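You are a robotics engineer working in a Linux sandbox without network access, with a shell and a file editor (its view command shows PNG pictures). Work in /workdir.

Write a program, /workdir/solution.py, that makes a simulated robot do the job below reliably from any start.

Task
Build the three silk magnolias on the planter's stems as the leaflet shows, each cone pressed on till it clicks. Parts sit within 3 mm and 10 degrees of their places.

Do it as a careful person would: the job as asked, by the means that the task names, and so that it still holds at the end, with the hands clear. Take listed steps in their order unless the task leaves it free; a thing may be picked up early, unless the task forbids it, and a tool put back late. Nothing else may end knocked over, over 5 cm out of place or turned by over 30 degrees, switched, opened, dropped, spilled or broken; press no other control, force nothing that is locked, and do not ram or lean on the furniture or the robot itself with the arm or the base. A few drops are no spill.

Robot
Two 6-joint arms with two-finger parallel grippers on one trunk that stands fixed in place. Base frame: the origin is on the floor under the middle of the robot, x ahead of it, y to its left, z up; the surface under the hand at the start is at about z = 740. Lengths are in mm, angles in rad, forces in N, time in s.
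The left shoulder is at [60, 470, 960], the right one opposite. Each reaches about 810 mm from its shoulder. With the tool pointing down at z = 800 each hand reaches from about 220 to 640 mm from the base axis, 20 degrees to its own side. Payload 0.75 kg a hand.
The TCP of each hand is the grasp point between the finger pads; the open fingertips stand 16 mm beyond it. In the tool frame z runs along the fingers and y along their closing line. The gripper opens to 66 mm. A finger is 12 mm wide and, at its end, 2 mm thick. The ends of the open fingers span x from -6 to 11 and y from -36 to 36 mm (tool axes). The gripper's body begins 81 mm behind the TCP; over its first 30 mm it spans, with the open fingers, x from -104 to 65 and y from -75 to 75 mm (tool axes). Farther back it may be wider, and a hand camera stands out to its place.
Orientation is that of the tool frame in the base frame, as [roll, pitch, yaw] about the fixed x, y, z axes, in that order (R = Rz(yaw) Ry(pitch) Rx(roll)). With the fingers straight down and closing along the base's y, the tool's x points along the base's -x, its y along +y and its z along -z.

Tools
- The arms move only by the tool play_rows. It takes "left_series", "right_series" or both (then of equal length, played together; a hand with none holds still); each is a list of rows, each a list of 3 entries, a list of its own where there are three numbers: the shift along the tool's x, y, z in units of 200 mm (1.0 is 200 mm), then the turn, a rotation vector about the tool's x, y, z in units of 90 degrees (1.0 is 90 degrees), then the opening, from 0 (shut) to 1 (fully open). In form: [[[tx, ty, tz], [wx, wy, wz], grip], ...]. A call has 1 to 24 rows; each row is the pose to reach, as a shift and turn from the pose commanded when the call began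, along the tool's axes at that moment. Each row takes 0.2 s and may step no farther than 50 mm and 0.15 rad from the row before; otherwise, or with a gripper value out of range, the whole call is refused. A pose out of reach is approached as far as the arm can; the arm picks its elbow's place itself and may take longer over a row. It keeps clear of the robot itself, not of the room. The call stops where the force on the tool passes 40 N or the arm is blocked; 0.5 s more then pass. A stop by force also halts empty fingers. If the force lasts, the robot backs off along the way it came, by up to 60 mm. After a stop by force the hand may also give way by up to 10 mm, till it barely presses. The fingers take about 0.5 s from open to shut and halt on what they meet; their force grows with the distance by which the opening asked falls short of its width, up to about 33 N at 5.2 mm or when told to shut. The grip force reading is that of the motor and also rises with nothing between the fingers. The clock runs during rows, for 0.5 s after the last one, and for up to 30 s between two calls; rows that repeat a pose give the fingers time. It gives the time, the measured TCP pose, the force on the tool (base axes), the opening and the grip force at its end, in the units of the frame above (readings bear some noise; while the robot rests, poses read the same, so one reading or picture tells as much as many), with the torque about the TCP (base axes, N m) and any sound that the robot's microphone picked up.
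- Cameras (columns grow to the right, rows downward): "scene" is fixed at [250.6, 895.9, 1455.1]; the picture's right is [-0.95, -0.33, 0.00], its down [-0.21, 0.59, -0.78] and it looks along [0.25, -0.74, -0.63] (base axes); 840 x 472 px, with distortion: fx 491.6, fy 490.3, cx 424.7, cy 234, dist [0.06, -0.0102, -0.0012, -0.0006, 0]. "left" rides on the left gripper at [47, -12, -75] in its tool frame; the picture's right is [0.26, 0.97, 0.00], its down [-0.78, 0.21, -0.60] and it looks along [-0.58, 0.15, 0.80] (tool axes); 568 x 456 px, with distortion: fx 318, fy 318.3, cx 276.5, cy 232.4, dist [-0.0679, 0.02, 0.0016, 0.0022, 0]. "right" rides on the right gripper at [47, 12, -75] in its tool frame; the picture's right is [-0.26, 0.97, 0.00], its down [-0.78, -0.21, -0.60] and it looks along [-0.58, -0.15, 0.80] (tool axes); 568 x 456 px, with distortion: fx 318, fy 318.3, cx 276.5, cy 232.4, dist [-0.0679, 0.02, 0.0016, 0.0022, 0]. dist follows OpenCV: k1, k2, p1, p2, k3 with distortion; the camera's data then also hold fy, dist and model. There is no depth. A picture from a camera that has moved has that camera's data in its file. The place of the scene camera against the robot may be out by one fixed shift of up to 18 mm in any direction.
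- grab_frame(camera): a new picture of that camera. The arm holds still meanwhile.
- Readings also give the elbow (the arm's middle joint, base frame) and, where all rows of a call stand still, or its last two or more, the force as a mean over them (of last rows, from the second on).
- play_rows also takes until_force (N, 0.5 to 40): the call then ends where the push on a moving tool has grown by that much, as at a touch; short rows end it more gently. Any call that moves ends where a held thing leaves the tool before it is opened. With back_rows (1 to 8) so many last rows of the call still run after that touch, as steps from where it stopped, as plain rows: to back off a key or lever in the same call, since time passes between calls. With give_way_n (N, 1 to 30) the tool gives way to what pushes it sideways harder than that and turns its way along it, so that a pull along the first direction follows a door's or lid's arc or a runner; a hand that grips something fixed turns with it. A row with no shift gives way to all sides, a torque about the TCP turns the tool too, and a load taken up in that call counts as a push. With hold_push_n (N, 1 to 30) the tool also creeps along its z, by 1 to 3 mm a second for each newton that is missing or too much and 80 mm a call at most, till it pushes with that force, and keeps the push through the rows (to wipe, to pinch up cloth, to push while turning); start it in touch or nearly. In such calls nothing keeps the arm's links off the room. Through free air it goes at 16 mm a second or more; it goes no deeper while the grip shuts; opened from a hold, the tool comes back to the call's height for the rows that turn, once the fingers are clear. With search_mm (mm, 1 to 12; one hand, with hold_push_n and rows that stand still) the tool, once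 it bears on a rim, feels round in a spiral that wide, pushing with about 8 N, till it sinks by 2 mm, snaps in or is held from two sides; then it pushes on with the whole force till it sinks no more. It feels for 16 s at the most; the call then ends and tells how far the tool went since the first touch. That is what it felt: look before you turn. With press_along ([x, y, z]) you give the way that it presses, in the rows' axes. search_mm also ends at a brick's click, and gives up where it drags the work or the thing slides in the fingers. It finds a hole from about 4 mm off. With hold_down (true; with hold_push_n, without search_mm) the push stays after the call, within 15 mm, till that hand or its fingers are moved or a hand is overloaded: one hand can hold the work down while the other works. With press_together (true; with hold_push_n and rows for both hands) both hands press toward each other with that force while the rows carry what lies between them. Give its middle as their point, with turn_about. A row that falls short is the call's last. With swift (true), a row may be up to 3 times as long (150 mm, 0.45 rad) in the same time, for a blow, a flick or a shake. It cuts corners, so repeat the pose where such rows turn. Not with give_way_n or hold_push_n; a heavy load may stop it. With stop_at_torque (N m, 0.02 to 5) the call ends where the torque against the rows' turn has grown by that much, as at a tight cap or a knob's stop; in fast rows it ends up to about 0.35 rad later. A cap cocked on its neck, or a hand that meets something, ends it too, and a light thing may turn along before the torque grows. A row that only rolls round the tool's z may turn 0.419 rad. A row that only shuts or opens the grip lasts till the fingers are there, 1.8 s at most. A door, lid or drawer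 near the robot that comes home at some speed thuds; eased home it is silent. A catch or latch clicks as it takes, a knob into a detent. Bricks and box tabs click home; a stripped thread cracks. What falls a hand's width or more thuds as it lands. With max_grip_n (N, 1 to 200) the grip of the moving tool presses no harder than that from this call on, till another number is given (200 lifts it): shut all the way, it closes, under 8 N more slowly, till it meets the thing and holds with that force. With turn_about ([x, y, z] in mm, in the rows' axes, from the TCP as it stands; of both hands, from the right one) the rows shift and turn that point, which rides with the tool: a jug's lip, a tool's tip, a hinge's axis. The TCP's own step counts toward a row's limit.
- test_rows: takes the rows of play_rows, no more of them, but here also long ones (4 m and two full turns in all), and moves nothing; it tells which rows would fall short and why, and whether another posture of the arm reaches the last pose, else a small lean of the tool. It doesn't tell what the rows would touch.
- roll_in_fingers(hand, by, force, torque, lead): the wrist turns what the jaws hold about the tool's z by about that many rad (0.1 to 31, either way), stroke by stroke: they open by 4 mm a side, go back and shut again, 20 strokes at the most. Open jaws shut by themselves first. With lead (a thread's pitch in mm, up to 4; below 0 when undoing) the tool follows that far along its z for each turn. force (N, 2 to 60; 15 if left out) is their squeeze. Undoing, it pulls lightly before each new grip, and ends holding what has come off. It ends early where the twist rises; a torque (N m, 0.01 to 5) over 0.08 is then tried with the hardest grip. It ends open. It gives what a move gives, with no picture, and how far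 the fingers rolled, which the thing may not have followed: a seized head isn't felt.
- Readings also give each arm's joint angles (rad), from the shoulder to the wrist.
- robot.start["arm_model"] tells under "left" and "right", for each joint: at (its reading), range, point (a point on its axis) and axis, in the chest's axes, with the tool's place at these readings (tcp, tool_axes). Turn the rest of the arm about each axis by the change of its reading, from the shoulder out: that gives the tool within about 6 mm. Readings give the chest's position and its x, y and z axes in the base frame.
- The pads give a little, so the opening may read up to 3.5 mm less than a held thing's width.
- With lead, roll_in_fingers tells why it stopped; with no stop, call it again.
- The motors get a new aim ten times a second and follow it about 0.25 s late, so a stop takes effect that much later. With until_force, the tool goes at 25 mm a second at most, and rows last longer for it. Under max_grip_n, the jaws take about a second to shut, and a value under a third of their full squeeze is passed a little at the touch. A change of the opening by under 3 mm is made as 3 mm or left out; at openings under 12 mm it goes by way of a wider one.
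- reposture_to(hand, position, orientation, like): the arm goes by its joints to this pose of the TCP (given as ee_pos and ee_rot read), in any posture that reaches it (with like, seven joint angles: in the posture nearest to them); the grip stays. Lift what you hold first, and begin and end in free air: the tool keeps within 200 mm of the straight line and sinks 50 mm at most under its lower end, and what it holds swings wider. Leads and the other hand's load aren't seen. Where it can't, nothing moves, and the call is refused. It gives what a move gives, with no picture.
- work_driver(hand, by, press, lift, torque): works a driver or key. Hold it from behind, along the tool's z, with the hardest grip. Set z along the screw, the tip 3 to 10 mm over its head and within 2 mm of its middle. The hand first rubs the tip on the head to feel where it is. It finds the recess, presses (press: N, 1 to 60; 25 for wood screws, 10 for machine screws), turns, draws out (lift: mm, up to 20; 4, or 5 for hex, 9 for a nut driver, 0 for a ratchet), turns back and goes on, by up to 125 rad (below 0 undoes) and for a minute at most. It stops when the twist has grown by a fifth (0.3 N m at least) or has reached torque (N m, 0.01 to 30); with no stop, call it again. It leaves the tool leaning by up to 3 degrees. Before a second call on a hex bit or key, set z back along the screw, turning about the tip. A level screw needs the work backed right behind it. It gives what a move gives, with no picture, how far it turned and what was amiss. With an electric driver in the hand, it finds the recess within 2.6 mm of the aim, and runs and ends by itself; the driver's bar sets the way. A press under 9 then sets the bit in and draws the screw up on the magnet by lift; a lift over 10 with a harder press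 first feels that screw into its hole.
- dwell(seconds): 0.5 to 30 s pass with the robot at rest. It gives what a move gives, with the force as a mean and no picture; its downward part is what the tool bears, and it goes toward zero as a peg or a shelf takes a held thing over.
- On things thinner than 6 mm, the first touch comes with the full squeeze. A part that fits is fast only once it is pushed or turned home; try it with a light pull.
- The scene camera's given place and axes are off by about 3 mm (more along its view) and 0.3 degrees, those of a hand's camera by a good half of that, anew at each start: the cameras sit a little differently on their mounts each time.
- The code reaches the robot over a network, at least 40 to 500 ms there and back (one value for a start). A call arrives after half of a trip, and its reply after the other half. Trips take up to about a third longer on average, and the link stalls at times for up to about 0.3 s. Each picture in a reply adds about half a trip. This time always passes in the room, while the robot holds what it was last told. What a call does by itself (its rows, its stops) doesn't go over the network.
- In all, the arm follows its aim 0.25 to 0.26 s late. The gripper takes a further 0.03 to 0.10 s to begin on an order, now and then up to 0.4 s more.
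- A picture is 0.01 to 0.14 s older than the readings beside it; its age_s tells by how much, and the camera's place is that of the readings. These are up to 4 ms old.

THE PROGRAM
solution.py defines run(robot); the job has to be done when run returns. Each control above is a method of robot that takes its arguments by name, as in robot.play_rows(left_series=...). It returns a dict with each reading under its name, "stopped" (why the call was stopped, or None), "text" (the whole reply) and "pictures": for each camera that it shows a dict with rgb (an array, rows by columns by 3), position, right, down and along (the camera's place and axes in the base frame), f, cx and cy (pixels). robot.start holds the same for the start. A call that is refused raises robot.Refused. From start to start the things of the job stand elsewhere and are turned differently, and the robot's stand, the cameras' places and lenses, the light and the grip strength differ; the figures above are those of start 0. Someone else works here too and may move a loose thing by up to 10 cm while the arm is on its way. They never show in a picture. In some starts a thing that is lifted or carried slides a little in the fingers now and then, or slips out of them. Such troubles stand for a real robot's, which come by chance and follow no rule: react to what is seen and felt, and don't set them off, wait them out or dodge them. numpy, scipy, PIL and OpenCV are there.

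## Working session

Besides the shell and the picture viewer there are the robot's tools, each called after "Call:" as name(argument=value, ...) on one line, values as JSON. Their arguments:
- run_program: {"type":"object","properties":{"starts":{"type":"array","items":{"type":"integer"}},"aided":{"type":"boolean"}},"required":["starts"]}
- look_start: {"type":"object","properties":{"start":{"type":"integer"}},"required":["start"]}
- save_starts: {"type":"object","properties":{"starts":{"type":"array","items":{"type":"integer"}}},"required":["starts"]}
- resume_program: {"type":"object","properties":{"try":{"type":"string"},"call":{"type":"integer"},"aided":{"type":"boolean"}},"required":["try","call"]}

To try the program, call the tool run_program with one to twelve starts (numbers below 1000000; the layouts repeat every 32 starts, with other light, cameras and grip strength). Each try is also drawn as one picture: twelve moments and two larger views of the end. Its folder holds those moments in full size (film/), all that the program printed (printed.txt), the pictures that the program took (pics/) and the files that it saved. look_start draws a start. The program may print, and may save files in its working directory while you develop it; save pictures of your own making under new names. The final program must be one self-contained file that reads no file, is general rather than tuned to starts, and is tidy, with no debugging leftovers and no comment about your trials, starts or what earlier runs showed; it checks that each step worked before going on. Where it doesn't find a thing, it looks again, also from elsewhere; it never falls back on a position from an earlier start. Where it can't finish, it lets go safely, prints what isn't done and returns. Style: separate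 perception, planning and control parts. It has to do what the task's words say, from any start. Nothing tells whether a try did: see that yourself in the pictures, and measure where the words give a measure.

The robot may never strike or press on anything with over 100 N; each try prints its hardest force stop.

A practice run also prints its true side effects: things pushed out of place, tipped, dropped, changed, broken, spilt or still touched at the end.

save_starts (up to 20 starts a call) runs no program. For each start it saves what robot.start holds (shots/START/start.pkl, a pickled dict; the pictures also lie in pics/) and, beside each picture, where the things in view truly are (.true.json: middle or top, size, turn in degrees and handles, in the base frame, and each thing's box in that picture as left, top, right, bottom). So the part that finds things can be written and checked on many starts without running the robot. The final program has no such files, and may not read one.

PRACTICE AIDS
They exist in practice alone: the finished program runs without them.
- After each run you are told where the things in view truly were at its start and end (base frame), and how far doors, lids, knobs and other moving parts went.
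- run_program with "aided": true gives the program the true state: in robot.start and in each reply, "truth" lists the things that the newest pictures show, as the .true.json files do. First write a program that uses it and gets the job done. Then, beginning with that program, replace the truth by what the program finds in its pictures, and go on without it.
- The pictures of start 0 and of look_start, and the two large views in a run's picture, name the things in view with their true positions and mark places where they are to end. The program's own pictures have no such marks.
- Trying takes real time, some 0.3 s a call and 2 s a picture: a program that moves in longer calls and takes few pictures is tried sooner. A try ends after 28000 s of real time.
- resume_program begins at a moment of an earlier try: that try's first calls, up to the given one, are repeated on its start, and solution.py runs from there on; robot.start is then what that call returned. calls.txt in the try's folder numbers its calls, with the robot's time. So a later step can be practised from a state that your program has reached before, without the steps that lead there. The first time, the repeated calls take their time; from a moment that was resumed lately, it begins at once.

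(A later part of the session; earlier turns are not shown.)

```bash
cd /workdir && cat src/50_room.py src/60_arm.py src/40_scene.py
```

```text
# =============================================================================
# Planning: room for the arm
# =============================================================================

# Balls that cover the hand, as (x, y, z, radius) in tool axes; a finger's y counts from its inner face.
FINGER_BALLS = np.array([[-3.5, 1, 14, 3.5], [3.5, 1, 14, 3.5], [-2, 4, 4, 6], [4, 4, 4, 6], [0, 7, -10, 9],
                         [7, 7, -10, 9], [-3, 10, -20, 10], [-1, 14, -32, 14], [14, 12, -28, 14],
                         [1, 20, -52, 20], [22, 18, -50, 20], [10, 22, -70, 24]])
BODY_BALLS = np.array([[50, 14, -84, 29], [0, 52, -102, 30], [0, 20, -102, 30], [-45, 5, -105, 28],
                       [-82, 3, -102, 27], [-98, 15, -87, 12], [-98, 15, -117, 12], [-75, 15, -87, 12],
                       [0, 8, -145, 45], [0, 3, -200, 44]])
FOREARM_RADIUS = 38.0
# The robot's own deck and the feet of its arms, as blocks.
ROBOT_BLOCKS = [(0, 0, 0, 205, 700, 0, 826), (60, 470, 0, 0, 0, 100, 1010), (60, -470, 0, 0, 0, 100, 1010)]


def cheapest(costs):
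    return np.unravel_index(np.argmin(costs), costs.shape)


class Room:
    """Tells how far the arm stays from everything."""

    AMPLE = 30.0

    def __init__(self, scene, without_part=None, without_stem=None):
        self.blocks = np.array(scene.blocks(without_part, without_stem) + ROBOT_BLOCKS)
        self.ground = scene.ground

    def clearance(self, chain, q, opening, load=None):
        """The least gap, up to AMPLE, for each posture in q (n, 6); `load` adds balls in tool axes."""
        half = np.concatenate([FINGER_BALLS + [0, opening / 2, 0, 0], BODY_BALLS])
        balls = np.concatenate([half, half * [1, -1, 1, 1]] + ([] if load is None else [load]))
        elbow, wrist, position, axes = chain.links(q)
        forearm = wrist[:, None] + (elbow - wrist)[:, None] * np.linspace(0.15, 0.75, 5)[:, None]
        centres = np.concatenate([position[:, None] + balls[:, :3] @ np.swapaxes(axes, 1, 2), forearm], 1)
        radii = np.r_[balls[:, 3], [FOREARM_RADIUS] * 5]
        bottoms = centres[..., 2] - radii
        fingertips = np.r_[balls[:, 2] > 0, [False] * 5]
        gaps = bottoms - self.ground.height[self.ground.cells(centres)] + 20 * fingertips
        gaps = np.minimum(gaps, self.AMPLE).ravel()

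        order = np.argsort(bottoms.ravel())
        x, y, z = (centres[..., k].ravel()[order].astype(np.float32) for k in range(3))
        bottoms, radii = bottoms.ravel()[order], radii[order % len(radii)]
        for block in self.blocks.tolist():
            low = np.searchsorted(bottoms, block[6] + self.AMPLE)
            span = sum(block[3:6]) + radii.max() + self.AMPLE
            near = np.flatnonzero((abs(x[:low] - block[0]) < span) & (abs(y[:low] - block[1]) < span))
            if len(near):
                beside = np.maximum(block_distance(x[near], y[near], block), 0)
                distances = np.sqrt(beside ** 2 + np.maximum(z[near] - block[6], 0) ** 2) - radii[near]
                gaps[order[near]] = np.minimum(gaps[order[near]], distances)
        return gaps.reshape(len(q), -1).min(1)


# The grades of a leg of a route: the gap it keeps, how fast the gap must grow from a tighter end, its cost.
LEG_GRADES = ((22.0, 0.1, 0.0), (10.0, 0.1, 1.0), (3.0, 0.05, 3.0), (0.0, 0.0, 7.0))


def find_route(chain, room, start, goal, opening, load=None):
    """Postures that lead from start to goal, straight in joint space, well clear of everything; or None."""
    def detours(q):
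        position, axes = chain.forward(q)
        back = unit((chain.shoulder - position) * [1, 1, 0])
        options = np.array([chain.inverse(position + back * retreat + UP * max(height - position[2], 0), axes)
                            for retreat in (0, 60, 160) for height in (0, 900, 1010, 1050)])
        return np.unique(options[joint_margin(options) > -0.03], axis=0)

    def travel(a, b):
        return abs((b - a) * [600, 600, 400, 150, 200, 120]).max(-1)

    def tightness(a, b, middle_leg=False):
        gaps = room.clearance(chain, np.linspace(a, b, int(travel(a, b) / 14) + 2), opening, load)
        run = np.linspace(0, travel(a, b), len(gaps))
        for wanted, growth, cost in LEG_GRADES:
            needed = np.minimum(gaps[0] + growth * run - 2, wanted)
            if (gaps >= (np.minimum(needed, gaps[-1] + growth * run[::-1] - 2) if middle_leg else needed)).all():
                return cost
        return np.inf

    outs, ins = ([(via, tightness(end, via) + travel(end, via) / 1000) for via in [end, *detours(end)]]
                 for end in (start, goal))
    options = [(first + last + travel(a, b) / 1000, a, b) for (a, first), (b, last) in product(outs, ins)]
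    least, route = np.inf, None
    for cost, a, b in sorted(options, key=lambda option: option[0]):
        if cost < least and (total := cost + 1.5 * tightness(a, b, True)) < least:
            least, route = total, [start, a, b, goal]
    return route and ([q for last, q in zip(route, route[1:]) if travel(last, q) > 1] or [goal])


def find_sidestep(chain, room, start, opening, load):
    """The least level shift that brings a load out from under the flowers, so that it can be lifted past them."""
    position, axes = chain.forward(start)
    lengths = np.arange(0.0, 71.0, 10.0)
    shifts = circle(16)[:, None] * lengths[:, None]
    q = chain.inverse(position + shifts, axes)
    loaded, empty = (room.clearance(chain, q.reshape(-1, 6), opening, balls).reshape(q.shape[:2])
                     for balls in (load, None))
    open_way = ((loaded > loaded[0, 0] - 1) & (empty > min(empty[0, 0], 8) - 1)
                & (joint_margin(q) > min(joint_margin(start), 0) - 0.02))
    costs = lengths / 10 - np.minimum(loaded, 6.0)
    return shifts[cheapest(np.where(np.logical_and.accumulate(open_way, axis=1), costs, np.inf))]


# =============================================================================
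# Control: the arms
# =============================================================================

FULL_OPENING = 66.0


class Trouble(Exception):
    """A step did not go as planned; the caller may look again and retry."""


class Stopped(Trouble):
    """The robot ended a move early."""


class OutOfReach(Trouble):
    """A move was not begun, as the arm could not have made it."""


class JointLag:
    """Learns how far each soft joint trails its command: a sag under load plus friction."""

    SAG = np.array([0.0, -2.9, -3.0, -3.0, -3.0, 0.0]) * 1e-3       # rad per N m
    FRICTION = np.array([2.2, 6.5, 5.5, 3.2, 5.0, 3.0]) * 1e-3      # rad, without load
    FRICTION_GROWTH = np.array([0.0, 0.16, 0.22, 0.0, 0.0, 0.0])    # per N m

    def __init__(self):
        prior = np.array([1 / 1.0e-3, 1 / 2.5e-3]) ** 2
        self.normal = np.tile(np.diag(prior), (6, 1, 1))
        self.moment = prior * np.stack([self.SAG, self.FRICTION], -1)

    def _terms(self, load, direction):
        return np.stack([load, direction * (1 + self.FRICTION_GROWTH * abs(load))], -1)

    def predict(self, load, direction):
        factors = np.linalg.solve(self.normal, self.moment[..., None])[..., 0]
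        return (self._terms(load, direction) * factors).sum(-1)

    def learn(self, load, direction, lag, moved):
        terms = self._terms(load, direction)
        miss = lag - self.predict(load, direction)
        weight = moved / (2e-3 ** 2 + miss ** 2)
        self.normal += weight[:, None, None] * terms[:, :, None] * terms[:, None, :]
        self.moment += (weight * lag)[:, None] * terms


class Arm:
    """One arm, driven in true joint angles: readings plus the calibrated offsets."""

    COMPLIANCE = np.array([4.0, 2.9, 3.0, 10.0, 10.0, 10.0]) * 1e-6     # rad per N mm
    HEAVY = np.array([0, 1, 1, 0, 0, 0])    # the joints that bear the arm's weight

    def __init__(self, robot, side, arms):
        """`arms` holds both arms by their sides, as each reply of the robot tells of both."""
        self.robot, self.side, self.arms = robot, side, arms
        self.mount = Mount(side, robot.start)
        self.nominal = self.mount.nominal
        self.lag = JointLag()
        self.direction = np.ones(6)     # in which each joint moved last
        self.force = np.zeros(3)        # that the hand is told to exert
        self.opening = FULL_OPENING
        self.heard = ""                 # the sounds so far
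        self._read(robot.start)
        self.command = self.reading.copy()
        self.anchored = False           # whether the command that the robot holds is known exactly

    @property
    def q(self):
        return self.reading + self.mount.offsets

    @property
    def pose(self):
        return self.mount.chain.forward(self.q)

    def _read(self, reply):
        self.reply = reply
        self.reading = self.nominal.inverse(*read_pose(reply, self.side))
        self.width = reply[self.side + "_grip_width"]
        self.bearing_force = reply[self.side + "_wrist_force"][2]
        self.heard += str(reply.get("heard") or "")

    def _call(self, name, **arguments):
        try:
            reply = getattr(self.robot, name)(**arguments)
        except self.robot.Refused as refusal:
            raise OutOfReach(f"the {self.side} arm refused a move: {refusal}") from None
        for arm in self.arms.values():
            arm._read(reply)
            if reply["stopped"]:    # the robot then holds both arms where they are
                arm._guess_command(arm.reading)
        if reply["stopped"]:
            raise Stopped(f"the {self.side} arm was stopped: {reply['stopped']}")

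    def _guess_command(self, command):
        self.command, self.force, self.anchored = command.copy(), np.zeros(3), False

    def anchor(self):
        """Sets the commanded pose outright, a little above where the hand is, unless it is known."""
        if not self.anchored:
            command = np.clip(self.reading - [0, 0.03, 0, 0, 0, 0], STOP_LOW + 0.02, STOP_HIGH - 0.02)
            position, axes = self.nominal.forward(command)
            with suppress(OutOfReach):      # the guess then has to do till the next try
                self._call("reposture_to", hand=self.side, position=position.tolist(),
                           orientation=Rotation.from_matrix(axes).as_euler("xyz").tolist(),
                           like=list(self.reply[self.side + "_joint angles"]))
                self.command, self.force, self.anchored = command, np.zeros(3), True

    def play(self, commands, opening=None, swift=False):
        """Sends joint commands as rows of tool poses."""
        self.opening = self.opening if opening is None else opening
        commands = self._subdivide(np.clip(commands, STOP_LOW, STOP_HIGH), 3 if swift else 1)
        for first in range(0, len(commands), 24):
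            batch = commands[first:first + 24]
            origin, frame = self.nominal.forward(self.command)
            positions, axes = self.nominal.forward(batch)
            shifts, turns = (positions - origin) @ frame / 200, log_rot(frame.T @ axes) / (np.pi / 2)
            rows = [[*pair, self.opening / FULL_OPENING] for pair in zip(shifts.tolist(), turns.tolist())]
            self._call("play_rows", swift=swift, **{self.side + "_series": rows})
            self.command = batch[-1]
            if "out of reach" in self.reply["text"]:
                self._guess_command(self.reading + self._lead(self.q))
                raise Stopped(f"the {self.side} arm fell short of a pose")

    def _span(self, a, b, count=8):
        """The tool's greatest shift and turn in one of `count` equal steps between two postures."""
        positions, axes = self.nominal.forward(np.linspace(a, b, count + 1))
        return (np.linalg.norm(np.diff(positions, axis=0), axis=1).max(),
                np.linalg.norm(log_rot(np.swapaxes(axes[:-1], 1, 2) @ axes[1:]), axis=1).max())

    def _subdivide(self, commands, stretch):
        out = [self.command]
        for command in commands:
            count = 1
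            while (np.divide(self._span(out[-1], command, count), stretch) > (49, 0.147)).any():
                count += 1
            out.extend(np.linspace(out[-1], command, count + 1)[1:])
        return np.array(out[1:])

    def _preload(self, q):
        """How far the commands lead the joints for the hand to exert its force."""
        position, axes = self.mount.chain.forward(q)
        return self.COMPLIANCE * (self.force @ self.mount.chain.jacobian(q, position + axes @ PAD))

    def _lead(self, q):
        """How far the commands must lead the joints for them to get to q, the way they are going."""
        return self.lag.predict(self.nominal.gravity_load(q), self.direction)

    def follow(self, path, opening=None, swift=False, insist=False):
        """Moves through true joint postures, one a row, leading each joint by its lag.

        Joints that need not move keep their command, so that their friction holds them.
        To `insist` is to go on from the last command where the heavy joints have fallen short of it."""
        began = turning_point = self.q
        command, commands, was_going = self.command - self._preload(began), [], self.direction
        shortfall = np.maximum(was_going * (command - self.reading - self._lead(began)), 0) * insist * self.HEAVY
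        for q in path:
            moving = abs(q - turning_point) > 5e-4
            self.direction = np.where(moving, np.sign(q - turning_point), self.direction)
            turning_point = np.where(moving, q, turning_point)
            lead = self._lead(q) + shortfall * was_going * (self.direction == was_going)
            command = np.where(moving, q - self.mount.offsets + lead, command)
            commands.append(command + self._preload(q))
        self.play(commands + commands[-1:], opening, swift)

    def learn_lag(self, began):
        """Learns from a move through free air."""
        if self.anchored:
            self.lag.learn(self.nominal.gravity_load(self.q), self.direction, self.command - self.reading,
                           (self.q - began) * self.direction > 0.01)

    def push(self, force):
        """Has the hand exert this force (N) on what it holds, from now on."""
        before, self.force = self._preload(self.q), np.array(force, float)
        self.play([self.command + share * (self._preload(self.q) - before) for share in (0.5, 1.0, 1.0)])

    def relax(self):
        """Stops bearing on what the hand has set down, so that it won't sink as it lets go."""
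        neutral = self.reading + self.lag.predict(self.nominal.gravity_load(self.q), 0.0)
        self.play([np.where(self.HEAVY, neutral, self.command)])

    def grip(self, opening):
        self.play([self.command], opening)

    def look(self):
        picture = self.robot.grab_frame(camera=self.side)["pictures"][self.side]
        self.mount.compare(picture, *read_pose(self.reply, self.side))
        view = View(picture, self.mount, self.width)
        self.reading = view.reading
        return view

    def posture(self, position, axes):
        q = self.mount.chain.inverse(position, axes)
        if joint_margin(q) < -0.03:
            raise OutOfReach(f"a pose is out of the {self.side} arm's reach")
        return q

    def glide(self, postures, pace=1.0, opening=None):
        """Moves straight in joint space through the postures, easing in and out.

        It goes slowly where the elbow is nearly stretched, as friction reads as a great force there."""
        path = [self.q]
        for goal in postures:
            start = path[-1]
            shares = np.linspace(0, 1, 41)
            stretched = np.clip(1.5 - (start + shares[1:, None] * (goal - start))[:, 2], 0, 1)
            rows = np.maximum(max(np.divide(self._span(start, goal), (55, 0.3))) * 8 * (1 + stretched),
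                              abs(goal - start)[2] / 0.16 * (1 + 2 * stretched)) / pace / 40
            rows = np.r_[0, np.cumsum(rows + 1e-6)]
            count = int(np.ceil(rows[-1])) + 1
            even = np.linspace(0.4, rows[-1] - 0.4, count - 1) if rows[-1] > 1 else [rows[-1] / 2]
            path.extend(start + share * (goal - start) for share in np.interp([*even, rows[-1]], rows, shares))
        path.insert(-1, 0.2 * path[-2] + 0.8 * path[-1])
        self.follow(path[1:], opening, swift=True)
        self.learn_lag(path[0])

    def travel(self, room, goal, opening=None, load=None):
        """Goes to a posture by a route that is clear of everything."""
        self.anchor()
        route = find_route(self.mount.chain, room, self.q, goal, max(opening or 0, self.width), load)
        if route is None:
            raise Trouble(f"there is no clear route for the {self.side} arm")
        self.glide(route, 1.0 if load is None else 0.75, opening)

    def slide(self, position, axes, step=12.0, opening=None, free=False, insist=False):
        """Moves the hand along a straight line; `free` tells that it touches nothing on the way."""
        began, (start, start_axes) = self.q, self.pose
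        twist = log_rot(axes @ start_axes.T)
        count = int(max(np.linalg.norm(position - start), 100 * np.linalg.norm(twist)) / step) + 1
        shares = np.r_[np.arange(1, count) / count, 1 - 0.3 / count, 1.0][:, None]
        path = self.mount.chain.inverse(start + shares * (position - start), rot_vec(shares * twist) @ start_axes)
        if (joint_margin(path).min() < min(joint_margin(began), 0) - 0.08
                or abs(np.diff(path, axis=0, prepend=[began])).max() > 0.5):
            raise OutOfReach(f"a line is out of the {self.side} arm's reach")
        self.follow(path, opening, insist=insist)
        if free:
            self.learn_lag(began)

    def trim(self, point, target, across, height, tries):
        """Brings a point (in tool axes) onto a target by small steps.

        The wrist joints do the level part, as they step finest; the shoulder sets the height."""
        def damped(slopes, miss):
            return np.linalg.solve(slopes.T @ slopes + 100 * np.eye(len(miss)), slopes.T @ miss)

        for _ in range(tries):
            position, axes = self.pose
            miss = target - position - axes @ point
            if np.linalg.norm(miss[:2]) < across and abs(miss[2]) < height:
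                break
            slopes, step = self.mount.chain.jacobian(self.q, target - miss), np.zeros(6)
            step[3:5] = damped(slopes[:2, 3:5], miss[:2])
            if abs(miss[2] - slopes[2] @ step) > height:
                step[[1, 3, 4]] = damped(slopes[:, [1, 3, 4]], miss)
            self.follow([self.q + 0.9 * step], insist=True)

    def sink(self, depth, force=0.0):
        """Lowers the hand by the shoulder alone, which keeps it from straying sideways: by `depth`,
        and by as much more as makes it bear with `force` on whatever it meets there."""
        lever = -self.mount.chain.jacobian(self.q, self.pose[0])[2, 1]
        step = np.eye(6)[1] * (depth / lever + 1.3 * force * lever * self.COMPLIANCE[1])
        self.follow([self.q + share * step for share in (0.25, 0.5, 0.75, 1.0)], insist=True)


# =============================================================================
# Perception: the whole scene
# =============================================================================

class Ground:
    """Where the table is bare, and how high whatever else there is may stand."""

    STEP = 5.0
    CLUTTER = 25.0      # the height granted to unknown things
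    SLOPE = 2.5         # of the leaflet, which leans back from its lower edge

    def __init__(self):
        self.grid = level_grid(WORK_LOW, WORK_HIGH, self.STEP, TABLE)
        self.wood = np.zeros(self.grid.shape[:2], bool)
        self.known = self.wood.copy()
        self.unseen = np.ones(self.wood.shape)      # how much a place wants another look
        self._derive()

    def add_view(self, view, planter):
        tints, eye = view.tints(self.grid), view.camera.origin
        self.wood |= ndimage.binary_opening(is_wood(tints) & (unit(eye - self.grid)[..., 2] > 0.45), np.ones((4, 4)))
        self.unseen[np.isfinite(tints[0]) & good_sight(eye, self.grid) & planter.shows(eye, self.grid)] *= 0.35
        self._derive()

    def doubt(self, place, radius, weight):
        """Asks for another look round a place."""
        near = np.linalg.norm((self.grid - place)[..., :2], axis=-1) < radius
        self.unseen[near] = np.maximum(self.unseen[near], weight)

    def wanted_points(self):
        """Points all over the table, and how much each wants another look."""
        on_table = (ndimage.distance_transform_edt(~self.wood) * self.STEP < 55) & (self.height < TABLE + 100)
        weights = cv2.blur(self.unseen * np.where(on_table, 1.0, 0.02), (5, 5))
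        return self.grid[2::5, 2::5].reshape(-1, 3), weights[2::5, 2::5].ravel()

    def add_blocks(self, blocks):
        """Notes that the table is hidden by known things only round these blocks."""
        self.known |= nearest_block(self.grid, blocks) < 15
        self._derive()

    def _derive(self):
        foreign = ndimage.binary_opening(np.pad(~(self.wood | self.known), 3, "edge"), np.ones((3, 3)))
        foreign = foreign[3:-3, 3:-3]
        enclosed = ndimage.binary_fill_holes(ndimage.binary_closing(self.wood, np.ones((3, 3))))
        self.level = ~foreign & (enclosed | self.known)
        flanked = (self.wood.cumsum(1) > 0) & (self.wood[:, ::-1].cumsum(1)[:, ::-1] > 0)
        behind = foreign & (flanked | ~self.wood.any(1, keepdims=True)) & (self.grid[..., 0] > 640)
        behind[-1] = True
        labels, _ = ndimage.label(ndimage.binary_opening(np.pad(behind, 6, "edge"), np.ones((7, 7)))[6:-6, 6:-6])
        leaflet = np.isin(labels, labels[-1][labels[-1] > 0])
        rise = self.SLOPE * self.STEP * np.cumsum(leaflet, axis=0)
        self.height = TABLE + ndimage.maximum_filter(np.maximum(self.CLUTTER * foreign, rise), 3)

    def cells(self, points):
        index = np.round((points[..., :2] - WORK_LOW) / self.STEP).astype(int)
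        return tuple(np.moveaxis(np.clip(index, 0, np.array(self.wood.shape) - 1), -1, 0))


def block_distance(x, y, block):
    """Level distances to an upright block with round corners, which is given as
    (x, y, yaw, half length, half width, corner radius, top)."""
    at_x, at_y, yaw, length, width, radius, _ = map(float, block)
    dx, dy, c, s = x - at_x, y - at_y, float(np.cos(yaw)), float(np.sin(yaw))
    along, across = np.maximum(abs(dx * c + dy * s) - length, 0), np.maximum(abs(dy * c - dx * s) - width, 0)
    return np.sqrt(along ** 2 + across ** 2) - radius


def nearest_block(points, blocks):
    """Level distances from points to the nearest of some blocks."""
    x, y = (points[..., k].astype(np.float32) for k in range(2))
    return np.min([block_distance(x, y, block) for block in blocks], axis=0)


def part_block(part):
    radius = {LEAF: 16.5, CONE: 8.0}.get(part.kind, part.kind.radius)
    top = part.middle[2] + 12 if part.kind is CONE else part.origin[2] + part.kind.height
    return (*part.middle[:2], part.yaw, part.kind.radius - radius, 0.0, radius, top)


def box_block(pose):
    return (*pose, *Planter.BOX[:2], 0.0, TABLE + Planter.BOX[2])


def planter_blocks(planter, without_stem=None):
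    """The box, the stems and, with a margin as a touch would spin them, the parts on the stems."""
    blocks = [box_block(planter.pose)]
    for stem in STEMS:
        if stem:
            bend = planter.collar(stem) - 22 * stem * planter.axes[:, 0]
            blocks.append((*bend[:2], planter.pose[2], 22.0, 0.0, 4.0, TABLE + 95))
        if stem != without_stem:
            blocks.append((*planter.tip(stem)[:2], 0.0, 0.0, 0.0, 8.0, planter.tip(stem)[2]))
            blocks.extend(np.add(part_block(part), [0, 0, 0, 0, 0, 6, 4]) for part in planter.parts(stem))
    return blocks


@dataclass
class Scene:
    """Where everything is, as far as the pictures have shown."""
    planter: Planter = None
    loose: list = field(default_factory=list)       # the parts that lie about
    ground: Ground = field(default_factory=Ground)
    home: np.ndarray = None                         # the planter's pose at the start

    def blocks(self, without_part=None, without_stem=None):
        return ([part_block(part) for part in self.loose if part is not without_part]
                + (planter_blocks(self.planter, without_stem) if self.planter else []))

    def missing(self):
        """How many parts of each sort are still wanted and not known to lie anywhere."""
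        return (Counter(part.sort for stem in STEMS for part in self.planter.wanted(stem))
                - Counter(part.sort for part in self.loose))

    def forget(self, part):
        self.loose.remove(part)
        self.ground.doubt(part.middle, 130, 10.0)

    def forget_gone(self, view, but=None):
        """Forgets the parts at whose places a picture shows the bare table."""
        for part in list(self.loose):
            if part is not but and good_sight(view.camera.origin, part.middle) and is_gone(view, part):
                self.forget(part)

    def note_parts(self, seen):
        """Brings the list of loose parts up to date with the parts that have just been seen."""
        def distance(a, b):
            return np.linalg.norm(a.middle - b.middle)

        for part in seen:
            twins = [old for old in self.loose if distance(old, part) < 12]
            stale = [old for old in self.loose if old.sort == part.sort and distance(old, part) < 130
                     and all(distance(old, other) >= 12 for other in seen)]
            if twins:
                if twins[0].sort == part.sort:
                    twins[0].origin, twins[0].axes = part.origin, part.axes
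            elif self.missing()[part.sort]:
                self.loose.append(part)
            elif stale:
                self.loose[self.loose.index(min(stale, key=lambda old: distance(old, part)))] = part
        self.ground.add_blocks(self.blocks())
```

Call:
run_program(starts=[93,94,95,96,97,98,99,100,101,102,103,104])

```text
start 93: the program ran to its end; ended at 965 s after 550 calls; force stops 0; side effects: none; picture: runs/032_start93/film.png
truly, at the start (base frame, mm): stem planter middle [541.0, -29.0, 847.0], turned -102.0 degrees; leaf pair middle [545.0, 189.0, 746.0], turned -25.0 degrees; wide petal ring middle [341.0, 339.0, 751.0], turned 176.0 degrees; narrow petal ring middle [364.0, -404.0, 756.0], turned 34.0 degrees; stamen ring middle [300.0, -68.0, 745.0], turned 134.0 degrees; leaf pair middle [534.0, -237.0, 746.0], turned 9.0 degrees; wide petal ring middle [375.0, 157.0, 751.0], turned -1.0 degrees; narrow petal ring middle [552.0, -346.0, 756.0], turned 10.0 degrees; stamen ring middle [403.0, -253.0, 745.0], turned 139.0 degrees; leaf pair middle [662.0, -316.0, 746.0], turned -79.0 degrees; wide petal ring middle [673.0, 341.0, 751.0], turned 139.0 degrees; narrow petal ring middle [362.0, -155.0, 756.0], turned -73.0 degrees; stamen ring middle [414.0, 247.0, 745.0], turned 100.0 degrees; flower cone middle [374.0, -33.0, 748.0], turned 50.0 degrees; flower cone middle [349.0, 66.0, 748.0], turned -66.0 degrees; flower cone middle [428.0, 7.0, 748.0], turned 89.0 degrees
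truly, at the end (base frame, mm): stem planter middle [541.0, -29.0, 847.0], turned -102.0 degrees; leaf pair middle [566.0, 93.0, 861.0], turned -104.0 degrees; wide petal ring middle [567.0, 91.0, 878.0], turned -46.0 degrees; narrow petal ring middle [516.0, -152.0, 895.0], turned -102.0 degrees; stamen ring middle [516.0, -150.0, 896.0], turned -29.0 degrees; leaf pair middle [541.0, -28.0, 906.0], turned -102.0 degrees; wide petal ring middle [542.0, -30.0, 923.0], turned -41.0 degrees; narrow petal ring middle [541.0, -28.0, 940.0], turned 76.0 degrees; stamen ring middle [541.0, -29.0, 941.0], turned 29.0 degrees; leaf pair middle [516.0, -150.0, 861.0], turned -100.0 degrees; wide petal ring middle [517.0, -148.0, 878.0], turned 80.0 degrees; narrow petal ring middle [567.0, 92.0, 895.0], turned -41.0 degrees; stamen ring middle [566.0, 92.0, 896.0], turned -124.0 degrees; flower cone middle [541.0, -29.0, 959.0], turned -94.0 degrees; flower cone middle [516.0, -150.0, 914.0], turned -111.0 degrees; flower cone middle [566.0, 93.0, 914.0], turned 74.0 degrees
155 the pink wide petal ring isn't where it was
453 the cone has shifted in the fingers
508 the cone has shifted in the fingers
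520 the cone or its neighbours lie otherwise than planned

start 94: the program ran to its end; ended at 1111 s after 560 calls; force stops 0; side effects: none; picture: runs/032_start94/film.png
truly, at the start (base frame, mm): stem planter middle [569.0, -1.0, 847.0], turned 96.0 degrees; leaf pair middle [602.0, 302.0, 746.0], turned 66.0 degrees; wide petal ring middle [378.0, 436.0, 751.0], turned -90.0 degrees; narrow petal ring middle [313.0, -273.0, 756.0], turned 11.0 degrees; stamen ring middle [351.0, 129.0, 745.0], turned 140.0 degrees; leaf pair middle [436.0, -17.0, 746.0], turned 128.0 degrees; wide petal ring middle [364.0, 239.0, 751.0], turned -67.0 degrees; narrow petal ring middle [467.0, -273.0, 756.0], turned -124.0 degrees; stamen ring middle [551.0, 181.0, 745.0], turned 158.0 degrees; leaf pair middle [601.0, -238.0, 746.0], turned 7.0 degrees; wide petal ring middle [529.0, 452.0, 751.0], turned -91.0 degrees; narrow petal ring middle [342.0, -161.0, 756.0], turned -165.0 degrees; stamen ring middle [323.0, -8.0, 745.0], turned -132.0 degrees; flower cone middle [275.0, -20.0, 748.0], turned -12.0 degrees; flower cone middle [453.0, -175.0, 748.0], turned -135.0 degrees; flower cone middle [485.0, 194.0, 748.0], turned -94.0 degrees
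truly, at the end (base frame, mm): stem planter middle [562.0, -43.0, 847.0], turned 93.0 degrees; leaf pair middle [556.0, 81.0, 861.0], turned 93.0 degrees; wide petal ring middle [558.0, 82.0, 878.0], turned 33.0 degrees; narrow petal ring middle [568.0, -167.0, 895.0], turned -151.0 degrees; stamen ring middle [556.0, 81.0, 896.0], turned -44.0 degrees; leaf pair middle [568.0, -166.0, 861.0], turned 94.0 degrees; wide petal ring middle [563.0, -41.0, 923.0], turned 94.0 degrees; narrow petal ring middle [563.0, -43.0, 940.0], turned -25.0 degrees; stamen ring middle [563.0, -42.0, 941.0], turned 41.0 degrees; leaf pair middle [563.0, -42.0, 906.0], turned 94.0 degrees; wide petal ring middle [567.0, -167.0, 878.0], turned -147.0 degrees; narrow petal ring middle [556.0, 80.0, 895.0], turned -147.0 degrees; stamen ring middle [569.0, -166.0, 896.0], turned 140.0 degrees; flower cone middle [568.0, -166.0, 914.0], turned -113.0 degrees; flower cone middle [556.0, 81.0, 914.0], turned 76.0 degrees; flower cone middle [562.0, -43.0, 959.0], turned 170.0 degrees
197 the wide petal ring isn't where it was

start 95: the program ran to its end; ended at 878 s after 527 calls; force stops 0; side effects: none; picture: runs/032_start95/film.png
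truly, at the start (base frame, mm): stem planter middle [564.0, 45.0, 847.0], turned 92.0 degrees; leaf pair middle [301.0, -9.0, 746.0], turned -90.0 degrees; wide petal ring middle [350.0, 396.0, 751.0], turned -85.0 degrees; narrow petal ring middle [379.0, -255.0, 756.0], turned -4.0 degrees; stamen ring middle [467.0, 55.0, 745.0], turned 106.0 degrees; leaf pair middle [645.0, -218.0, 746.0], turned -100.0 degrees; wide petal ring middle [355.0, 233.0, 751.0], turned -51.0 degrees; narrow petal ring middle [417.0, -376.0, 756.0], turned 45.0 degrees; stamen ring middle [457.0, -46.0, 745.0], turned -167.0 degrees; leaf pair middle [583.0, -315.0, 746.0], turned -90.0 degrees; wide petal ring middle [525.0, 285.0, 751.0], turned -164.0 degrees; narrow petal ring middle [452.0, -144.0, 756.0], turned 110.0 degrees; stamen ring middle [480.0, 154.0, 745.0], turned -166.0 degrees; flower cone middle [395.0, 72.0, 748.0], turned 98.0 degrees; flower cone middle [586.0, -155.0, 748.0], turned -31.0 degrees; flower cone middle [532.0, -249.0, 748.0], turned -8.0 degrees
truly, at the end (base frame, mm): stem planter middle [564.0, 45.0, 847.0], turned 92.0 degrees; leaf pair middle [560.0, 169.0, 861.0], turned 91.0 degrees; wide petal ring middle [561.0, 170.0, 878.0], turned 32.0 degrees; narrow petal ring middle [567.0, -79.0, 895.0], turned -152.0 degrees; stamen ring middle [568.0, -78.0, 896.0], turned 127.0 degrees; leaf pair middle [564.0, 45.0, 906.0], turned 90.0 degrees; wide petal ring middle [562.0, 46.0, 923.0], turned 150.0 degrees; narrow petal ring middle [564.0, 43.0, 940.0], turned -88.0 degrees; stamen ring middle [560.0, 169.0, 896.0], turned 171.0 degrees; leaf pair middle [568.0, -78.0, 861.0], turned -88.0 degrees; wide petal ring middle [567.0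, -79.0, 878.0], turned -148.0 degrees; narrow petal ring middle [560.0, 170.0, 895.0], turned 93.0 degrees; stamen ring middle [564.0, 45.0, 941.0], turned 167.0 degrees; flower cone middle [560.0, 169.0, 914.0], turned 79.0 degrees; flower cone middle [568.0, -79.0, 914.0], turned -127.0 degrees; flower cone middle [564.0, 45.0, 959.0], turned -125.0 degrees
104 the leaf pair isn't where it was

start 96: the program ran to its end; ended at 1078 s after 567 calls; force stops 0; side effects: none; picture: runs/032_start96/film.png
truly, at the start (base frame, mm): stem planter middle [612.0, 124.0, 847.0], turned 97.0 degrees; leaf pair middle [519.0, 245.0, 746.0], turned 89.0 degrees; wide petal ring middle [421.0, 450.0, 751.0], turned -94.0 degrees; narrow petal ring middle [391.0, -268.0, 756.0], turned -82.0 degrees; stamen ring middle [437.0, 128.0, 745.0], turned -171.0 degrees; leaf pair middle [590.0, -90.0, 746.0], turned -35.0 degrees; wide petal ring middle [369.0, 283.0, 751.0], turned 62.0 degrees; narrow petal ring middle [495.0, -246.0, 756.0], turned -7.0 degrees; stamen ring middle [398.0, 0.0, 745.0], turned -30.0 degrees; leaf pair middle [714.0, -250.0, 746.0], turned -125.0 degrees; wide petal ring middle [588.0, 424.0, 751.0], turned -160.0 degrees; narrow petal ring middle [399.0, -101.0, 756.0], turned -52.0 degrees; stamen ring middle [508.0, 130.0, 745.0], turned -80.0 degrees; flower cone middle [394.0, -187.0, 748.0], turned 179.0 degrees; flower cone middle [394.0, 140.0, 748.0], turned -50.0 degrees; flower cone middle [302.0, -269.0, 748.0], turned 89.0 degrees
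truly, at the end (base frame, mm): stem planter middle [579.0, 95.0, 847.0], turned 73.0 degrees; leaf pair middle [615.0, 213.0, 861.0], turned 74.0 degrees; wide petal ring middle [616.0, 214.0, 878.0], turned 8.0 degrees; narrow petal ring middle [544.0, -22.0, 895.0], turned 75.0 degrees; stamen ring middle [544.0, -24.0, 896.0], turned 173.0 degrees; leaf pair middle [580.0, 95.0, 906.0], turned 72.0 degrees; wide petal ring middle [578.0, 93.0, 923.0], turned -111.0 degrees; narrow petal ring middle [579.0, 96.0, 940.0], turned 73.0 degrees; stamen ring middle [615.0, 214.0, 896.0], turned -12.0 degrees; leaf pair middle [544.0, -23.0, 861.0], turned -104.0 degrees; wide petal ring middle [543.0, -25.0, 878.0], turned -103.0 degrees; narrow petal ring middle [616.0, 212.0, 895.0], turned -50.0 degrees; stamen ring middle [579.0, 95.0, 941.0], turned -137.0 degrees; flower cone middle [579.0, 95.0, 959.0], turned 142.0 degrees; flower cone middle [615.0, 214.0, 914.0], turned 121.0 degrees; flower cone middle [543.0, -24.0, 914.0], turned -103.0 degrees

start 97: the program ran to its end; ended at 867 s after 517 calls; force stops 0; side effects: none; picture: runs/032_start97/film.png
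truly, at the start (base frame, mm): stem planter middle [547.0, 29.0, 847.0], turned -120.0 degrees; leaf pair middle [559.0, 224.0, 746.0], turned -5.0 degrees; wide petal ring middle [333.0, 315.0, 751.0], turned -77.0 degrees; narrow petal ring middle [449.0, -382.0, 756.0], turned -101.0 degrees; stamen ring middle [325.0, 68.0, 745.0], turned -176.0 degrees; leaf pair middle [541.0, -196.0, 746.0], turned 43.0 degrees; wide petal ring middle [337.0, 181.0, 751.0], turned 2.0 degrees; narrow petal ring middle [563.0, -438.0, 756.0], turned -66.0 degrees; stamen ring middle [321.0, -50.0, 745.0], turned -170.0 degrees; leaf pair middle [599.0, -322.0, 746.0], turned -35.0 degrees; wide petal ring middle [510.0, 339.0, 751.0], turned -89.0 degrees; narrow petal ring middle [320.0, -226.0, 756.0], turned 48.0 degrees; stamen ring middle [441.0, 234.0, 745.0], turned 51.0 degrees; flower cone middle [414.0, -273.0, 748.0], turned -46.0 degrees; flower cone middle [380.0, -123.0, 748.0], turned 64.0 degrees; flower cone middle [376.0, 41.0, 748.0], turned -155.0 degrees
truly, at the end (base frame, mm): stem planter middle [547.0, 29.0, 847.0], turned -120.0 degrees; leaf pair middle [610.0, 136.0, 861.0], turned 61.0 degrees; wide petal ring middle [611.0, 137.0, 878.0], turned 61.0 degrees; narrow petal ring middle [485.0, -77.0, 895.0], turned 123.0 degrees; stamen ring middle [547.0, 28.0, 941.0], turned -76.0 degrees; leaf pair middle [486.0, -79.0, 861.0], turned 62.0 degrees; wide petal ring middle [545.0, 29.0, 923.0], turned 177.0 degrees; narrow petal ring middle [549.0, 29.0, 940.0], turned 0.0 degrees; stamen ring middle [486.0, -78.0, 896.0], turned -91.0 degrees; leaf pair middle [548.0, 29.0, 906.0], turned 59.0 degrees; wide petal ring middle [488.0, -79.0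, 878.0], turned 2.0 degrees; narrow petal ring middle [609.0, 137.0, 895.0], turned 121.0 degrees; stamen ring middle [609.0, 136.0, 896.0], turned 170.0 degrees; flower cone middle [485.0, -79.0, 914.0], turned 165.0 degrees; flower cone middle [547.0, 29.0, 959.0], turned -132.0 degrees; flower cone middle [610.0, 136.0, 914.0], turned 110.0 degrees

start 98: the program ran to its end; ended at 1004 s after 584 calls; force stops 0; side effects: none; picture: runs/032_start98/film.png
truly, at the start (base frame, mm): stem planter middle [519.0, -52.0, 847.0], turned -94.0 degrees; leaf pair middle [654.0, 104.0, 746.0], turned -66.0 degrees; wide petal ring middle [344.0, 343.0, 751.0], turned -84.0 degrees; narrow petal ring middle [336.0, -279.0, 756.0], turned -61.0 degrees; stamen ring middle [416.0, -102.0, 745.0], turned -79.0 degrees; leaf pair middle [498.0, -279.0, 746.0], turned 6.0 degrees; wide petal ring middle [358.0, 182.0, 751.0], turned -57.0 degrees; narrow petal ring middle [484.0, -410.0, 756.0], turned -114.0 degrees; stamen ring middle [289.0, -74.0, 745.0], turned 174.0 degrees; leaf pair middle [647.0, -254.0, 746.0], turned 103.0 degrees; wide petal ring middle [537.0, 202.0, 751.0], turned -172.0 degrees; narrow petal ring middle [316.0, -165.0, 756.0], turned 78.0 degrees; stamen ring middle [355.0, 78.0, 745.0], turned -78.0 degrees; flower cone middle [628.0, -35.0, 748.0], turned -147.0 degrees; flower cone middle [360.0, 12.0, 748.0], turned -30.0 degrees; flower cone middle [409.0, -47.0, 748.0], turned -73.0 degrees
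truly, at the end (base frame, mm): stem planter middle [474.0, -20.0, 847.0], turned -115.0 degrees; leaf pair middle [527.0, 91.0, 861.0], turned -118.0 degrees; wide petal ring middle [528.0, 93.0, 878.0], turned 59.0 degrees; narrow petal ring middle [420.0, -134.0, 895.0], turned -119.0 degrees; stamen ring middle [474.0, -21.0, 941.0], turned -69.0 degrees; leaf pair middle [422.0, -133.0, 861.0], turned -115.0 degrees; wide petal ring middle [473.0, -19.0, 923.0], turned 123.0 degrees; narrow petal ring middle [473.0, -19.0, 940.0], turned 124.0 degrees; stamen ring middle [422.0, -132.0, 896.0], turned -60.0 degrees; leaf pair middle [474.0, -20.0, 906.0], turned 64.0 degrees; wide petal ring middle [421.0, -135.0, 878.0], turned -115.0 degrees; narrow petal ring middle [528.0, 93.0, 895.0], turned 61.0 degrees; stamen ring middle [527.0, 91.0, 896.0], turned 167.0 degrees; flower cone middle [421.0, -133.0, 914.0], turned -27.0 degrees; flower cone middle [474.0, -20.0, 959.0], turned 133.0 degrees; flower cone middle [527.0, 92.0, 914.0], turned 107.0 degrees
513 the cone or its neighbours lie otherwise than planned

start 99: the program ran to its end; ended at 987 s after 549 calls; force stops 0; side effects: none; picture: runs/032_start99/film.png
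truly, at the start (base frame, mm): stem planter middle [605.0, -79.0, 847.0], turned -106.0 degrees; leaf pair middle [571.0, 152.0, 746.0], turned -49.0 degrees; wide petal ring middle [458.0, 295.0, 751.0], turned 90.0 degrees; narrow petal ring middle [340.0, -261.0, 756.0], turned -84.0 degrees; stamen ring middle [396.0, -149.0, 745.0], turned -54.0 degrees; leaf pair middle [620.0, -292.0, 746.0], turned -168.0 degrees; wide petal ring middle [414.0, 160.0, 751.0], turned -76.0 degrees; narrow petal ring middle [551.0, -431.0, 756.0], turned 55.0 degrees; stamen ring middle [329.0, -85.0, 745.0], turned -88.0 degrees; leaf pair middle [760.0, -372.0, 746.0], turned 38.0 degrees; wide petal ring middle [597.0, 280.0, 751.0], turned 6.0 degrees; narrow petal ring middle [471.0, -307.0, 756.0], turned -19.0 degrees; stamen ring middle [396.0, 30.0, 745.0], turned 140.0 degrees; flower cone middle [449.0, -201.0, 748.0], turned -166.0 degrees; flower cone middle [424.0, -83.0, 748.0], turned -118.0 degrees; flower cone middle [489.0, -28.0, 748.0], turned 103.0 degrees
truly, at the end (base frame, mm): stem planter middle [578.0, -65.0, 847.0], turned -93.0 degrees; leaf pair middle [584.0, 58.0, 861.0], turned -92.0 degrees; wide petal ring middle [584.0, 57.0, 878.0], turned -92.0 degrees; narrow petal ring middle [572.0, -188.0, 895.0], turned 87.0 degrees; stamen ring middle [577.0, -65.0, 941.0], turned 35.0 degrees; leaf pair middle [572.0, -189.0, 861.0], turned -90.0 degrees; wide petal ring middle [578.0, -67.0, 923.0], turned -94.0 degrees; narrow petal ring middle [577.0, -65.0, 940.0], turned 145.0 degrees; stamen ring middle [584.0, 59.0, 896.0], turned -41.0 degrees; leaf pair middle [578.0, -66.0, 906.0], turned 90.0 degrees; wide petal ring middle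 [573.0, -190.0, 878.0], turned -32.0 degrees; narrow petal ring middle [585.0, 59.0, 895.0], turned 30.0 degrees; stamen ring middle [572.0, -189.0, 896.0], turned 118.0 degrees; flower cone middle [572.0, -189.0, 914.0], turned -93.0 degrees; flower cone middle [584.0, 59.0, 914.0], turned 91.0 degrees; flower cone middle [578.0, -65.0, 959.0], turned -141.0 degrees

start 100: the program ran to its end; ended at 830 s after 541 calls; force stops 0; side effects: none; picture: runs/032_start100/film.png
truly, at the start (base frame, mm): stem planter middle [570.0, 82.0, 847.0], turned -79.0 degrees; leaf pair middle [526.0, 295.0, 746.0], turned -42.0 degrees; wide petal ring middle [361.0, 400.0, 751.0], turned 167.0 degrees; narrow petal ring middle [364.0, -255.0, 756.0], turned 15.0 degrees; stamen ring middle [443.0, 147.0, 745.0], turned 88.0 degrees; leaf pair middle [413.0, 18.0, 746.0], turned -11.0 degrees; wide petal ring middle [342.0, 228.0, 751.0], turned -155.0 degrees; narrow petal ring middle [518.0, -274.0, 756.0], turned 158.0 degrees; stamen ring middle [470.0, -114.0, 745.0], turned -174.0 degrees; leaf pair middle [677.0, -180.0, 746.0], turned -103.0 degrees; wide petal ring middle [563.0, 433.0, 751.0], turned -86.0 degrees; narrow petal ring middle [317.0, -144.0, 756.0], turned -75.0 degrees; stamen ring middle [537.0, -95.0, 745.0], turned -160.0 degrees; flower cone middle [306.0, -20.0, 748.0], turned -97.0 degrees; flower cone middle [296.0, 49.0, 748.0], turned 84.0 degrees; flower cone middle [464.0, -197.0, 748.0], turned -28.0 degrees
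truly, at the end (base frame, mm): stem planter middle [570.0, 82.0, 847.0], turned -79.0 degrees; leaf pair middle [570.0, 81.0, 906.0], turned -79.0 degrees; wide petal ring middle [547.0, 201.0, 878.0], turned -80.0 degrees; narrow petal ring middle [594.0, -39.0, 895.0], turned 160.0 degrees; stamen ring middle [545.0, 203.0, 896.0], turned -24.0 degrees; leaf pair middle [546.0, 203.0, 861.0], turned -78.0 degrees; wide petal ring middle [571.0, 82.0, 923.0], turned 43.0 degrees; narrow petal ring middle [570.0, 81.0, 940.0], turned -138.0 degrees; stamen ring middle [595.0, -40.0, 896.0], turned 137.0 degrees; leaf pair middle [595.0, -40.0, 861.0], turned -80.0 degrees; wide petal ring middle [593.0, -39.0, 878.0], turned 160.0 degrees; narrow petal ring middle [547.0, 202.0, 895.0], turned -80.0 degrees; stamen ring middle [570.0, 81.0, 941.0], turned 117.0 degrees; flower cone middle [570.0, 82.0, 959.0], turned -123.0 degrees; flower cone middle [546.0, 203.0, 914.0], turned 73.0 degrees; flower cone middle [595.0, -40.0, 914.0], turned -121.0 degrees
348 the fingers missed the stamen ring
351 the stamen ring isn't where it was

start 101: the program ran to its end; ended at 1146 s after 628 calls; force stops 0; side effects: none; picture: runs/032_start101/film.png
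truly, at the start (base frame, mm): stem planter middle [520.0, 71.0, 847.0], turned -1.0 degrees; leaf pair middle [634.0, 276.0, 746.0], turned -113.0 degrees; wide petal ring middle [315.0, 433.0, 751.0], turned -146.0 degrees; narrow petal ring middle [319.0, -288.0, 756.0], turned -147.0 degrees; stamen ring middle [567.0, 178.0, 745.0], turned 83.0 degrees; leaf pair middle [597.0, -226.0, 746.0], turned 83.0 degrees; wide petal ring middle [350.0, 275.0, 751.0], turned -88.0 degrees; narrow petal ring middle [478.0, -217.0, 756.0], turned -95.0 degrees; stamen ring middle [545.0, 282.0, 745.0], turned 4.0 degrees; leaf pair middle [489.0, -311.0, 746.0], turned 161.0 degrees; wide petal ring middle [490.0, 424.0, 751.0], turned -101.0 degrees; narrow petal ring middle [354.0, -173.0, 756.0], turned -169.0 degrees; stamen ring middle [471.0, -18.0, 745.0], turned -51.0 degrees; flower cone middle [530.0, -10.0, 748.0], turned 156.0 degrees; flower cone middle [318.0, -79.0, 748.0], turned 107.0 degrees; flower cone middle [483.0, 189.0, 748.0], turned -39.0 degrees
truly, at the end (base frame, mm): stem planter middle [481.0, 81.0, 847.0], turned 14.0 degrees; leaf pair middle [602.0, 111.0, 861.0], turned -167.0 degrees; wide petal ring middle [363.0, 52.0, 878.0], turned 14.0 degrees; narrow petal ring middle [601.0, 111.0, 895.0], turned -168.0 degrees; stamen ring middle [602.0, 111.0, 896.0], turned 78.0 degrees; leaf pair middle [482.0, 81.0, 906.0], turned -165.0 degrees; wide petal ring middle [482.0, 83.0, 923.0], turned 72.0 degrees; narrow petal ring middle [481.0, 80.0, 940.0], turned -108.0 degrees; stamen ring middle [362.0, 51.0, 896.0], turned 68.0 degrees; leaf pair middle [361.0, 51.0, 861.0], turned 14.0 degrees; wide petal ring middle [604.0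, 111.0, 878.0], turned 13.0 degrees; narrow petal ring middle [362.0, 51.0, 895.0], turned 14.0 degrees; stamen ring middle [482.0, 81.0, 941.0], turned -67.0 degrees; flower cone middle [481.0, 81.0, 959.0], turned -139.0 degrees; flower cone middle [361.0, 51.0, 914.0], turned 162.0 degrees; flower cone middle [602.0, 111.0, 914.0], turned 82.0 degrees
589 the cone has shifted in the fingers
599 the cone or its neighbours lie otherwise than planned

start 102: the program ran to its end; ended at 953 s after 530 calls; force stops 0; side effects: none; picture: runs/032_start102/film.png
truly, at the start (base frame, mm): stem planter middle [523.0, 117.0, 847.0], turned 91.0 degrees; leaf pair middle [629.0, 257.0, 746.0], turned 119.0 degrees; wide petal ring middle [388.0, 446.0, 751.0], turned 89.0 degrees; narrow petal ring middle [378.0, -180.0, 756.0], turned 22.0 degrees; stamen ring middle [446.0, -12.0, 745.0], turned -35.0 degrees; leaf pair middle [521.0, -124.0, 746.0], turned 100.0 degrees; wide petal ring middle [362.0, 296.0, 751.0], turned -9.0 degrees; narrow petal ring middle [726.0, -260.0, 756.0], turned -74.0 degrees; stamen ring middle [306.0, -10.0, 745.0], turned -28.0 degrees; leaf pair middle [626.0, -208.0, 746.0], turned -84.0 degrees; wide petal ring middle [546.0, 433.0, 751.0], turned -8.0 degrees; narrow petal ring middle [407.0, 159.0, 756.0], turned -156.0 degrees; stamen ring middle [430.0, 37.0, 745.0], turned 98.0 degrees; flower cone middle [385.0, -17.0, 748.0], turned 117.0 degrees; flower cone middle [619.0, 52.0, 748.0], turned -30.0 degrees; flower cone middle [447.0, -285.0, 748.0], turned -41.0 degrees
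truly, at the end (base frame, mm): stem planter middle [454.0, 104.0, 847.0], turned 94.0 degrees; leaf pair middle [446.0, 227.0, 861.0], turned 91.0 degrees; wide petal ring middle [446.0, 227.0, 878.0], turned -149.0 degrees; narrow petal ring middle [462.0, -21.0, 895.0], turned -88.0 degrees; stamen ring middle [463.0, -19.0, 896.0], turned 19.0 degrees; leaf pair middle [463.0, -19.0, 861.0], turned 91.0 degrees; wide petal ring middle [456.0, 103.0, 923.0], turned -27.0 degrees; narrow petal ring middle [810.0, -292.0, 756.0], turned -77.0 degrees; stamen ring middle [447.0, 227.0, 896.0], turned 16.0 degrees; leaf pair middle [454.0, 104.0, 906.0], turned -85.0 degrees; wide petal ring middle [462.0, -18.0, 878.0], turned 93.0 degrees; narrow petal ring middle [448.0, 227.0, 895.0], turned -27.0 degrees; stamen ring middle [333.0, -84.0, 745.0], turned 48.0 degrees; flower cone middle [528.0, -260.0, 747.0], turned 110.0 degrees; flower cone middle [446.0, 228.0, 914.0], turned 76.0 degrees; flower cone middle [462.0, -20.0, 914.0], turned -73.0 degrees
372 the pink narrow petal ring isn't where it was
530 Not done: stem 2 still lacks: pink narrow petal ring, stamen ring, cone

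start 103: the program ran to its end; ended at 867 s after 502 calls; force stops 0; side effects: none; picture: runs/032_start103/film.png
truly, at the start (base frame, mm): stem planter middle [518.0, 29.0, 847.0], turned -156.0 degrees; leaf pair middle [587.0, 243.0, 746.0], turned 121.0 degrees; wide petal ring middle [325.0, 452.0, 751.0], turned 6.0 degrees; narrow petal ring middle [461.0, -342.0, 756.0], turned 170.0 degrees; stamen ring middle [303.0, 201.0, 745.0], turned 156.0 degrees; leaf pair middle [605.0, -151.0, 746.0], turned 8.0 degrees; wide petal ring middle [381.0, 307.0, 751.0], turned -67.0 degrees; narrow petal ring middle [336.0, -129.0, 756.0], turned 163.0 degrees; stamen ring middle [276.0, 8.0, 745.0], turned 25.0 degrees; leaf pair middle [673.0, -242.0, 746.0], turned -26.0 degrees; wide petal ring middle [680.0, 433.0, 751.0], turned 33.0 degrees; narrow petal ring middle [305.0, 94.0, 756.0], turned -113.0 degrees; stamen ring middle [379.0, -241.0, 745.0], turned -173.0 degrees; flower cone middle [471.0, -162.0, 748.0], turned -144.0 degrees; flower cone middle [464.0, -249.0, 748.0], turned -106.0 degrees; flower cone middle [466.0, -100.0, 748.0], turned -175.0 degrees
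truly, at the end (base frame, mm): stem planter middle [518.0, 29.0, 847.0], turned -156.0 degrees; leaf pair middle [632.0, 79.0, 861.0], turned 24.0 degrees; wide petal ring middle [404.0, -20.0, 878.0], turned 144.0 degrees; narrow petal ring middle [406.0, -20.0, 895.0], turned 25.0 degrees; stamen ring middle [632.0, 79.0, 896.0], turned -31.0 degrees; leaf pair middle [405.0, -21.0, 861.0], turned 26.0 degrees; wide petal ring middle [519.0, 31.0, 923.0], turned 84.0 degrees; narrow petal ring middle [518.0, 30.0, 940.0], turned 85.0 degrees; stamen ring middle [518.0, 30.0, 941.0], turned 107.0 degrees; leaf pair middle [519.0, 29.0, 906.0], turned 22.0 degrees; wide petal ring middle [633.0, 80.0, 878.0], turned 23.0 degrees; narrow petal ring middle [633.0, 79.0, 895.0], turned -37.0 degrees; stamen ring middle [406.0, -21.0, 896.0], turned 4.0 degrees; flower cone middle [632.0, 79.0, 914.0], turned 87.0 degrees; flower cone middle [405.0, -21.0, 914.0], turned 165.0 degrees; flower cone middle [518.0, 29.0, 959.0], turned -94.0 degrees

start 104: the program ran to its end; ended at 868 s after 501 calls; force stops 0; side effects: none; picture: runs/032_start104/film.png
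truly, at the start (base frame, mm): stem planter middle [572.0, 67.0, 847.0], turned -89.0 degrees; leaf pair middle [506.0, 343.0, 746.0], turned 0.0 degrees; wide petal ring middle [367.0, 432.0, 751.0], turned -99.0 degrees; narrow petal ring middle [315.0, -264.0, 756.0], turned -110.0 degrees; stamen ring middle [496.0, -16.0, 745.0], turned 172.0 degrees; leaf pair middle [513.0, -212.0, 746.0], turned -5.0 degrees; wide petal ring middle [396.0, 239.0, 751.0], turned 86.0 degrees; narrow petal ring middle [446.0, -312.0, 756.0], turned -104.0 degrees; stamen ring middle [378.0, 51.0, 745.0], turned -40.0 degrees; leaf pair middle [660.0, -235.0, 746.0], turned 120.0 degrees; wide petal ring middle [570.0, 438.0, 751.0], turned -101.0 degrees; narrow petal ring middle [349.0, -134.0, 756.0], turned 12.0 degrees; stamen ring middle [475.0, 71.0, 745.0], turned 85.0 degrees; flower cone middle [446.0, -150.0, 748.0], turned -35.0 degrees; flower cone middle [277.0, -57.0, 748.0], turned 153.0 degrees; flower cone middle [396.0, -11.0, 748.0], turned -112.0 degrees
truly, at the end (base frame, mm): stem planter middle [572.0, 67.0, 847.0], turned -89.0 degrees; leaf pair middle [570.0, 190.0, 861.0], turned 90.0 degrees; wide petal ring middle [572.0, 191.0, 878.0], turned 31.0 degrees; narrow petal ring middle [574.0, -56.0, 895.0], turned 91.0 degrees; stamen ring middle [573.0, 66.0, 941.0], turned 135.0 degrees; leaf pair middle [573.0, 67.0, 906.0], turned -90.0 degrees; wide petal ring middle [574.0, 66.0, 923.0], turned -29.0 degrees; narrow petal ring middle [574.0, 66.0, 940.0], turned -30.0 degrees; stamen ring middle [571.0, 191.0, 896.0], turned 36.0 degrees; leaf pair middle [574.0, -57.0, 861.0], turned 91.0 degrees; wide petal ring middle [574.0, -58.0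, 878.0], turned -89.0 degrees; narrow petal ring middle [572.0, 191.0, 895.0], turned 32.0 degrees; stamen ring middle [575.0, -57.0, 896.0], turned 131.0 degrees; flower cone middle [574.0, -57.0, 914.0], turned -111.0 degrees; flower cone middle [572.0, 67.0, 959.0], turned -172.0 degrees; flower cone middle [570.0, 191.0, 914.0], turned 76.0 degrees
```

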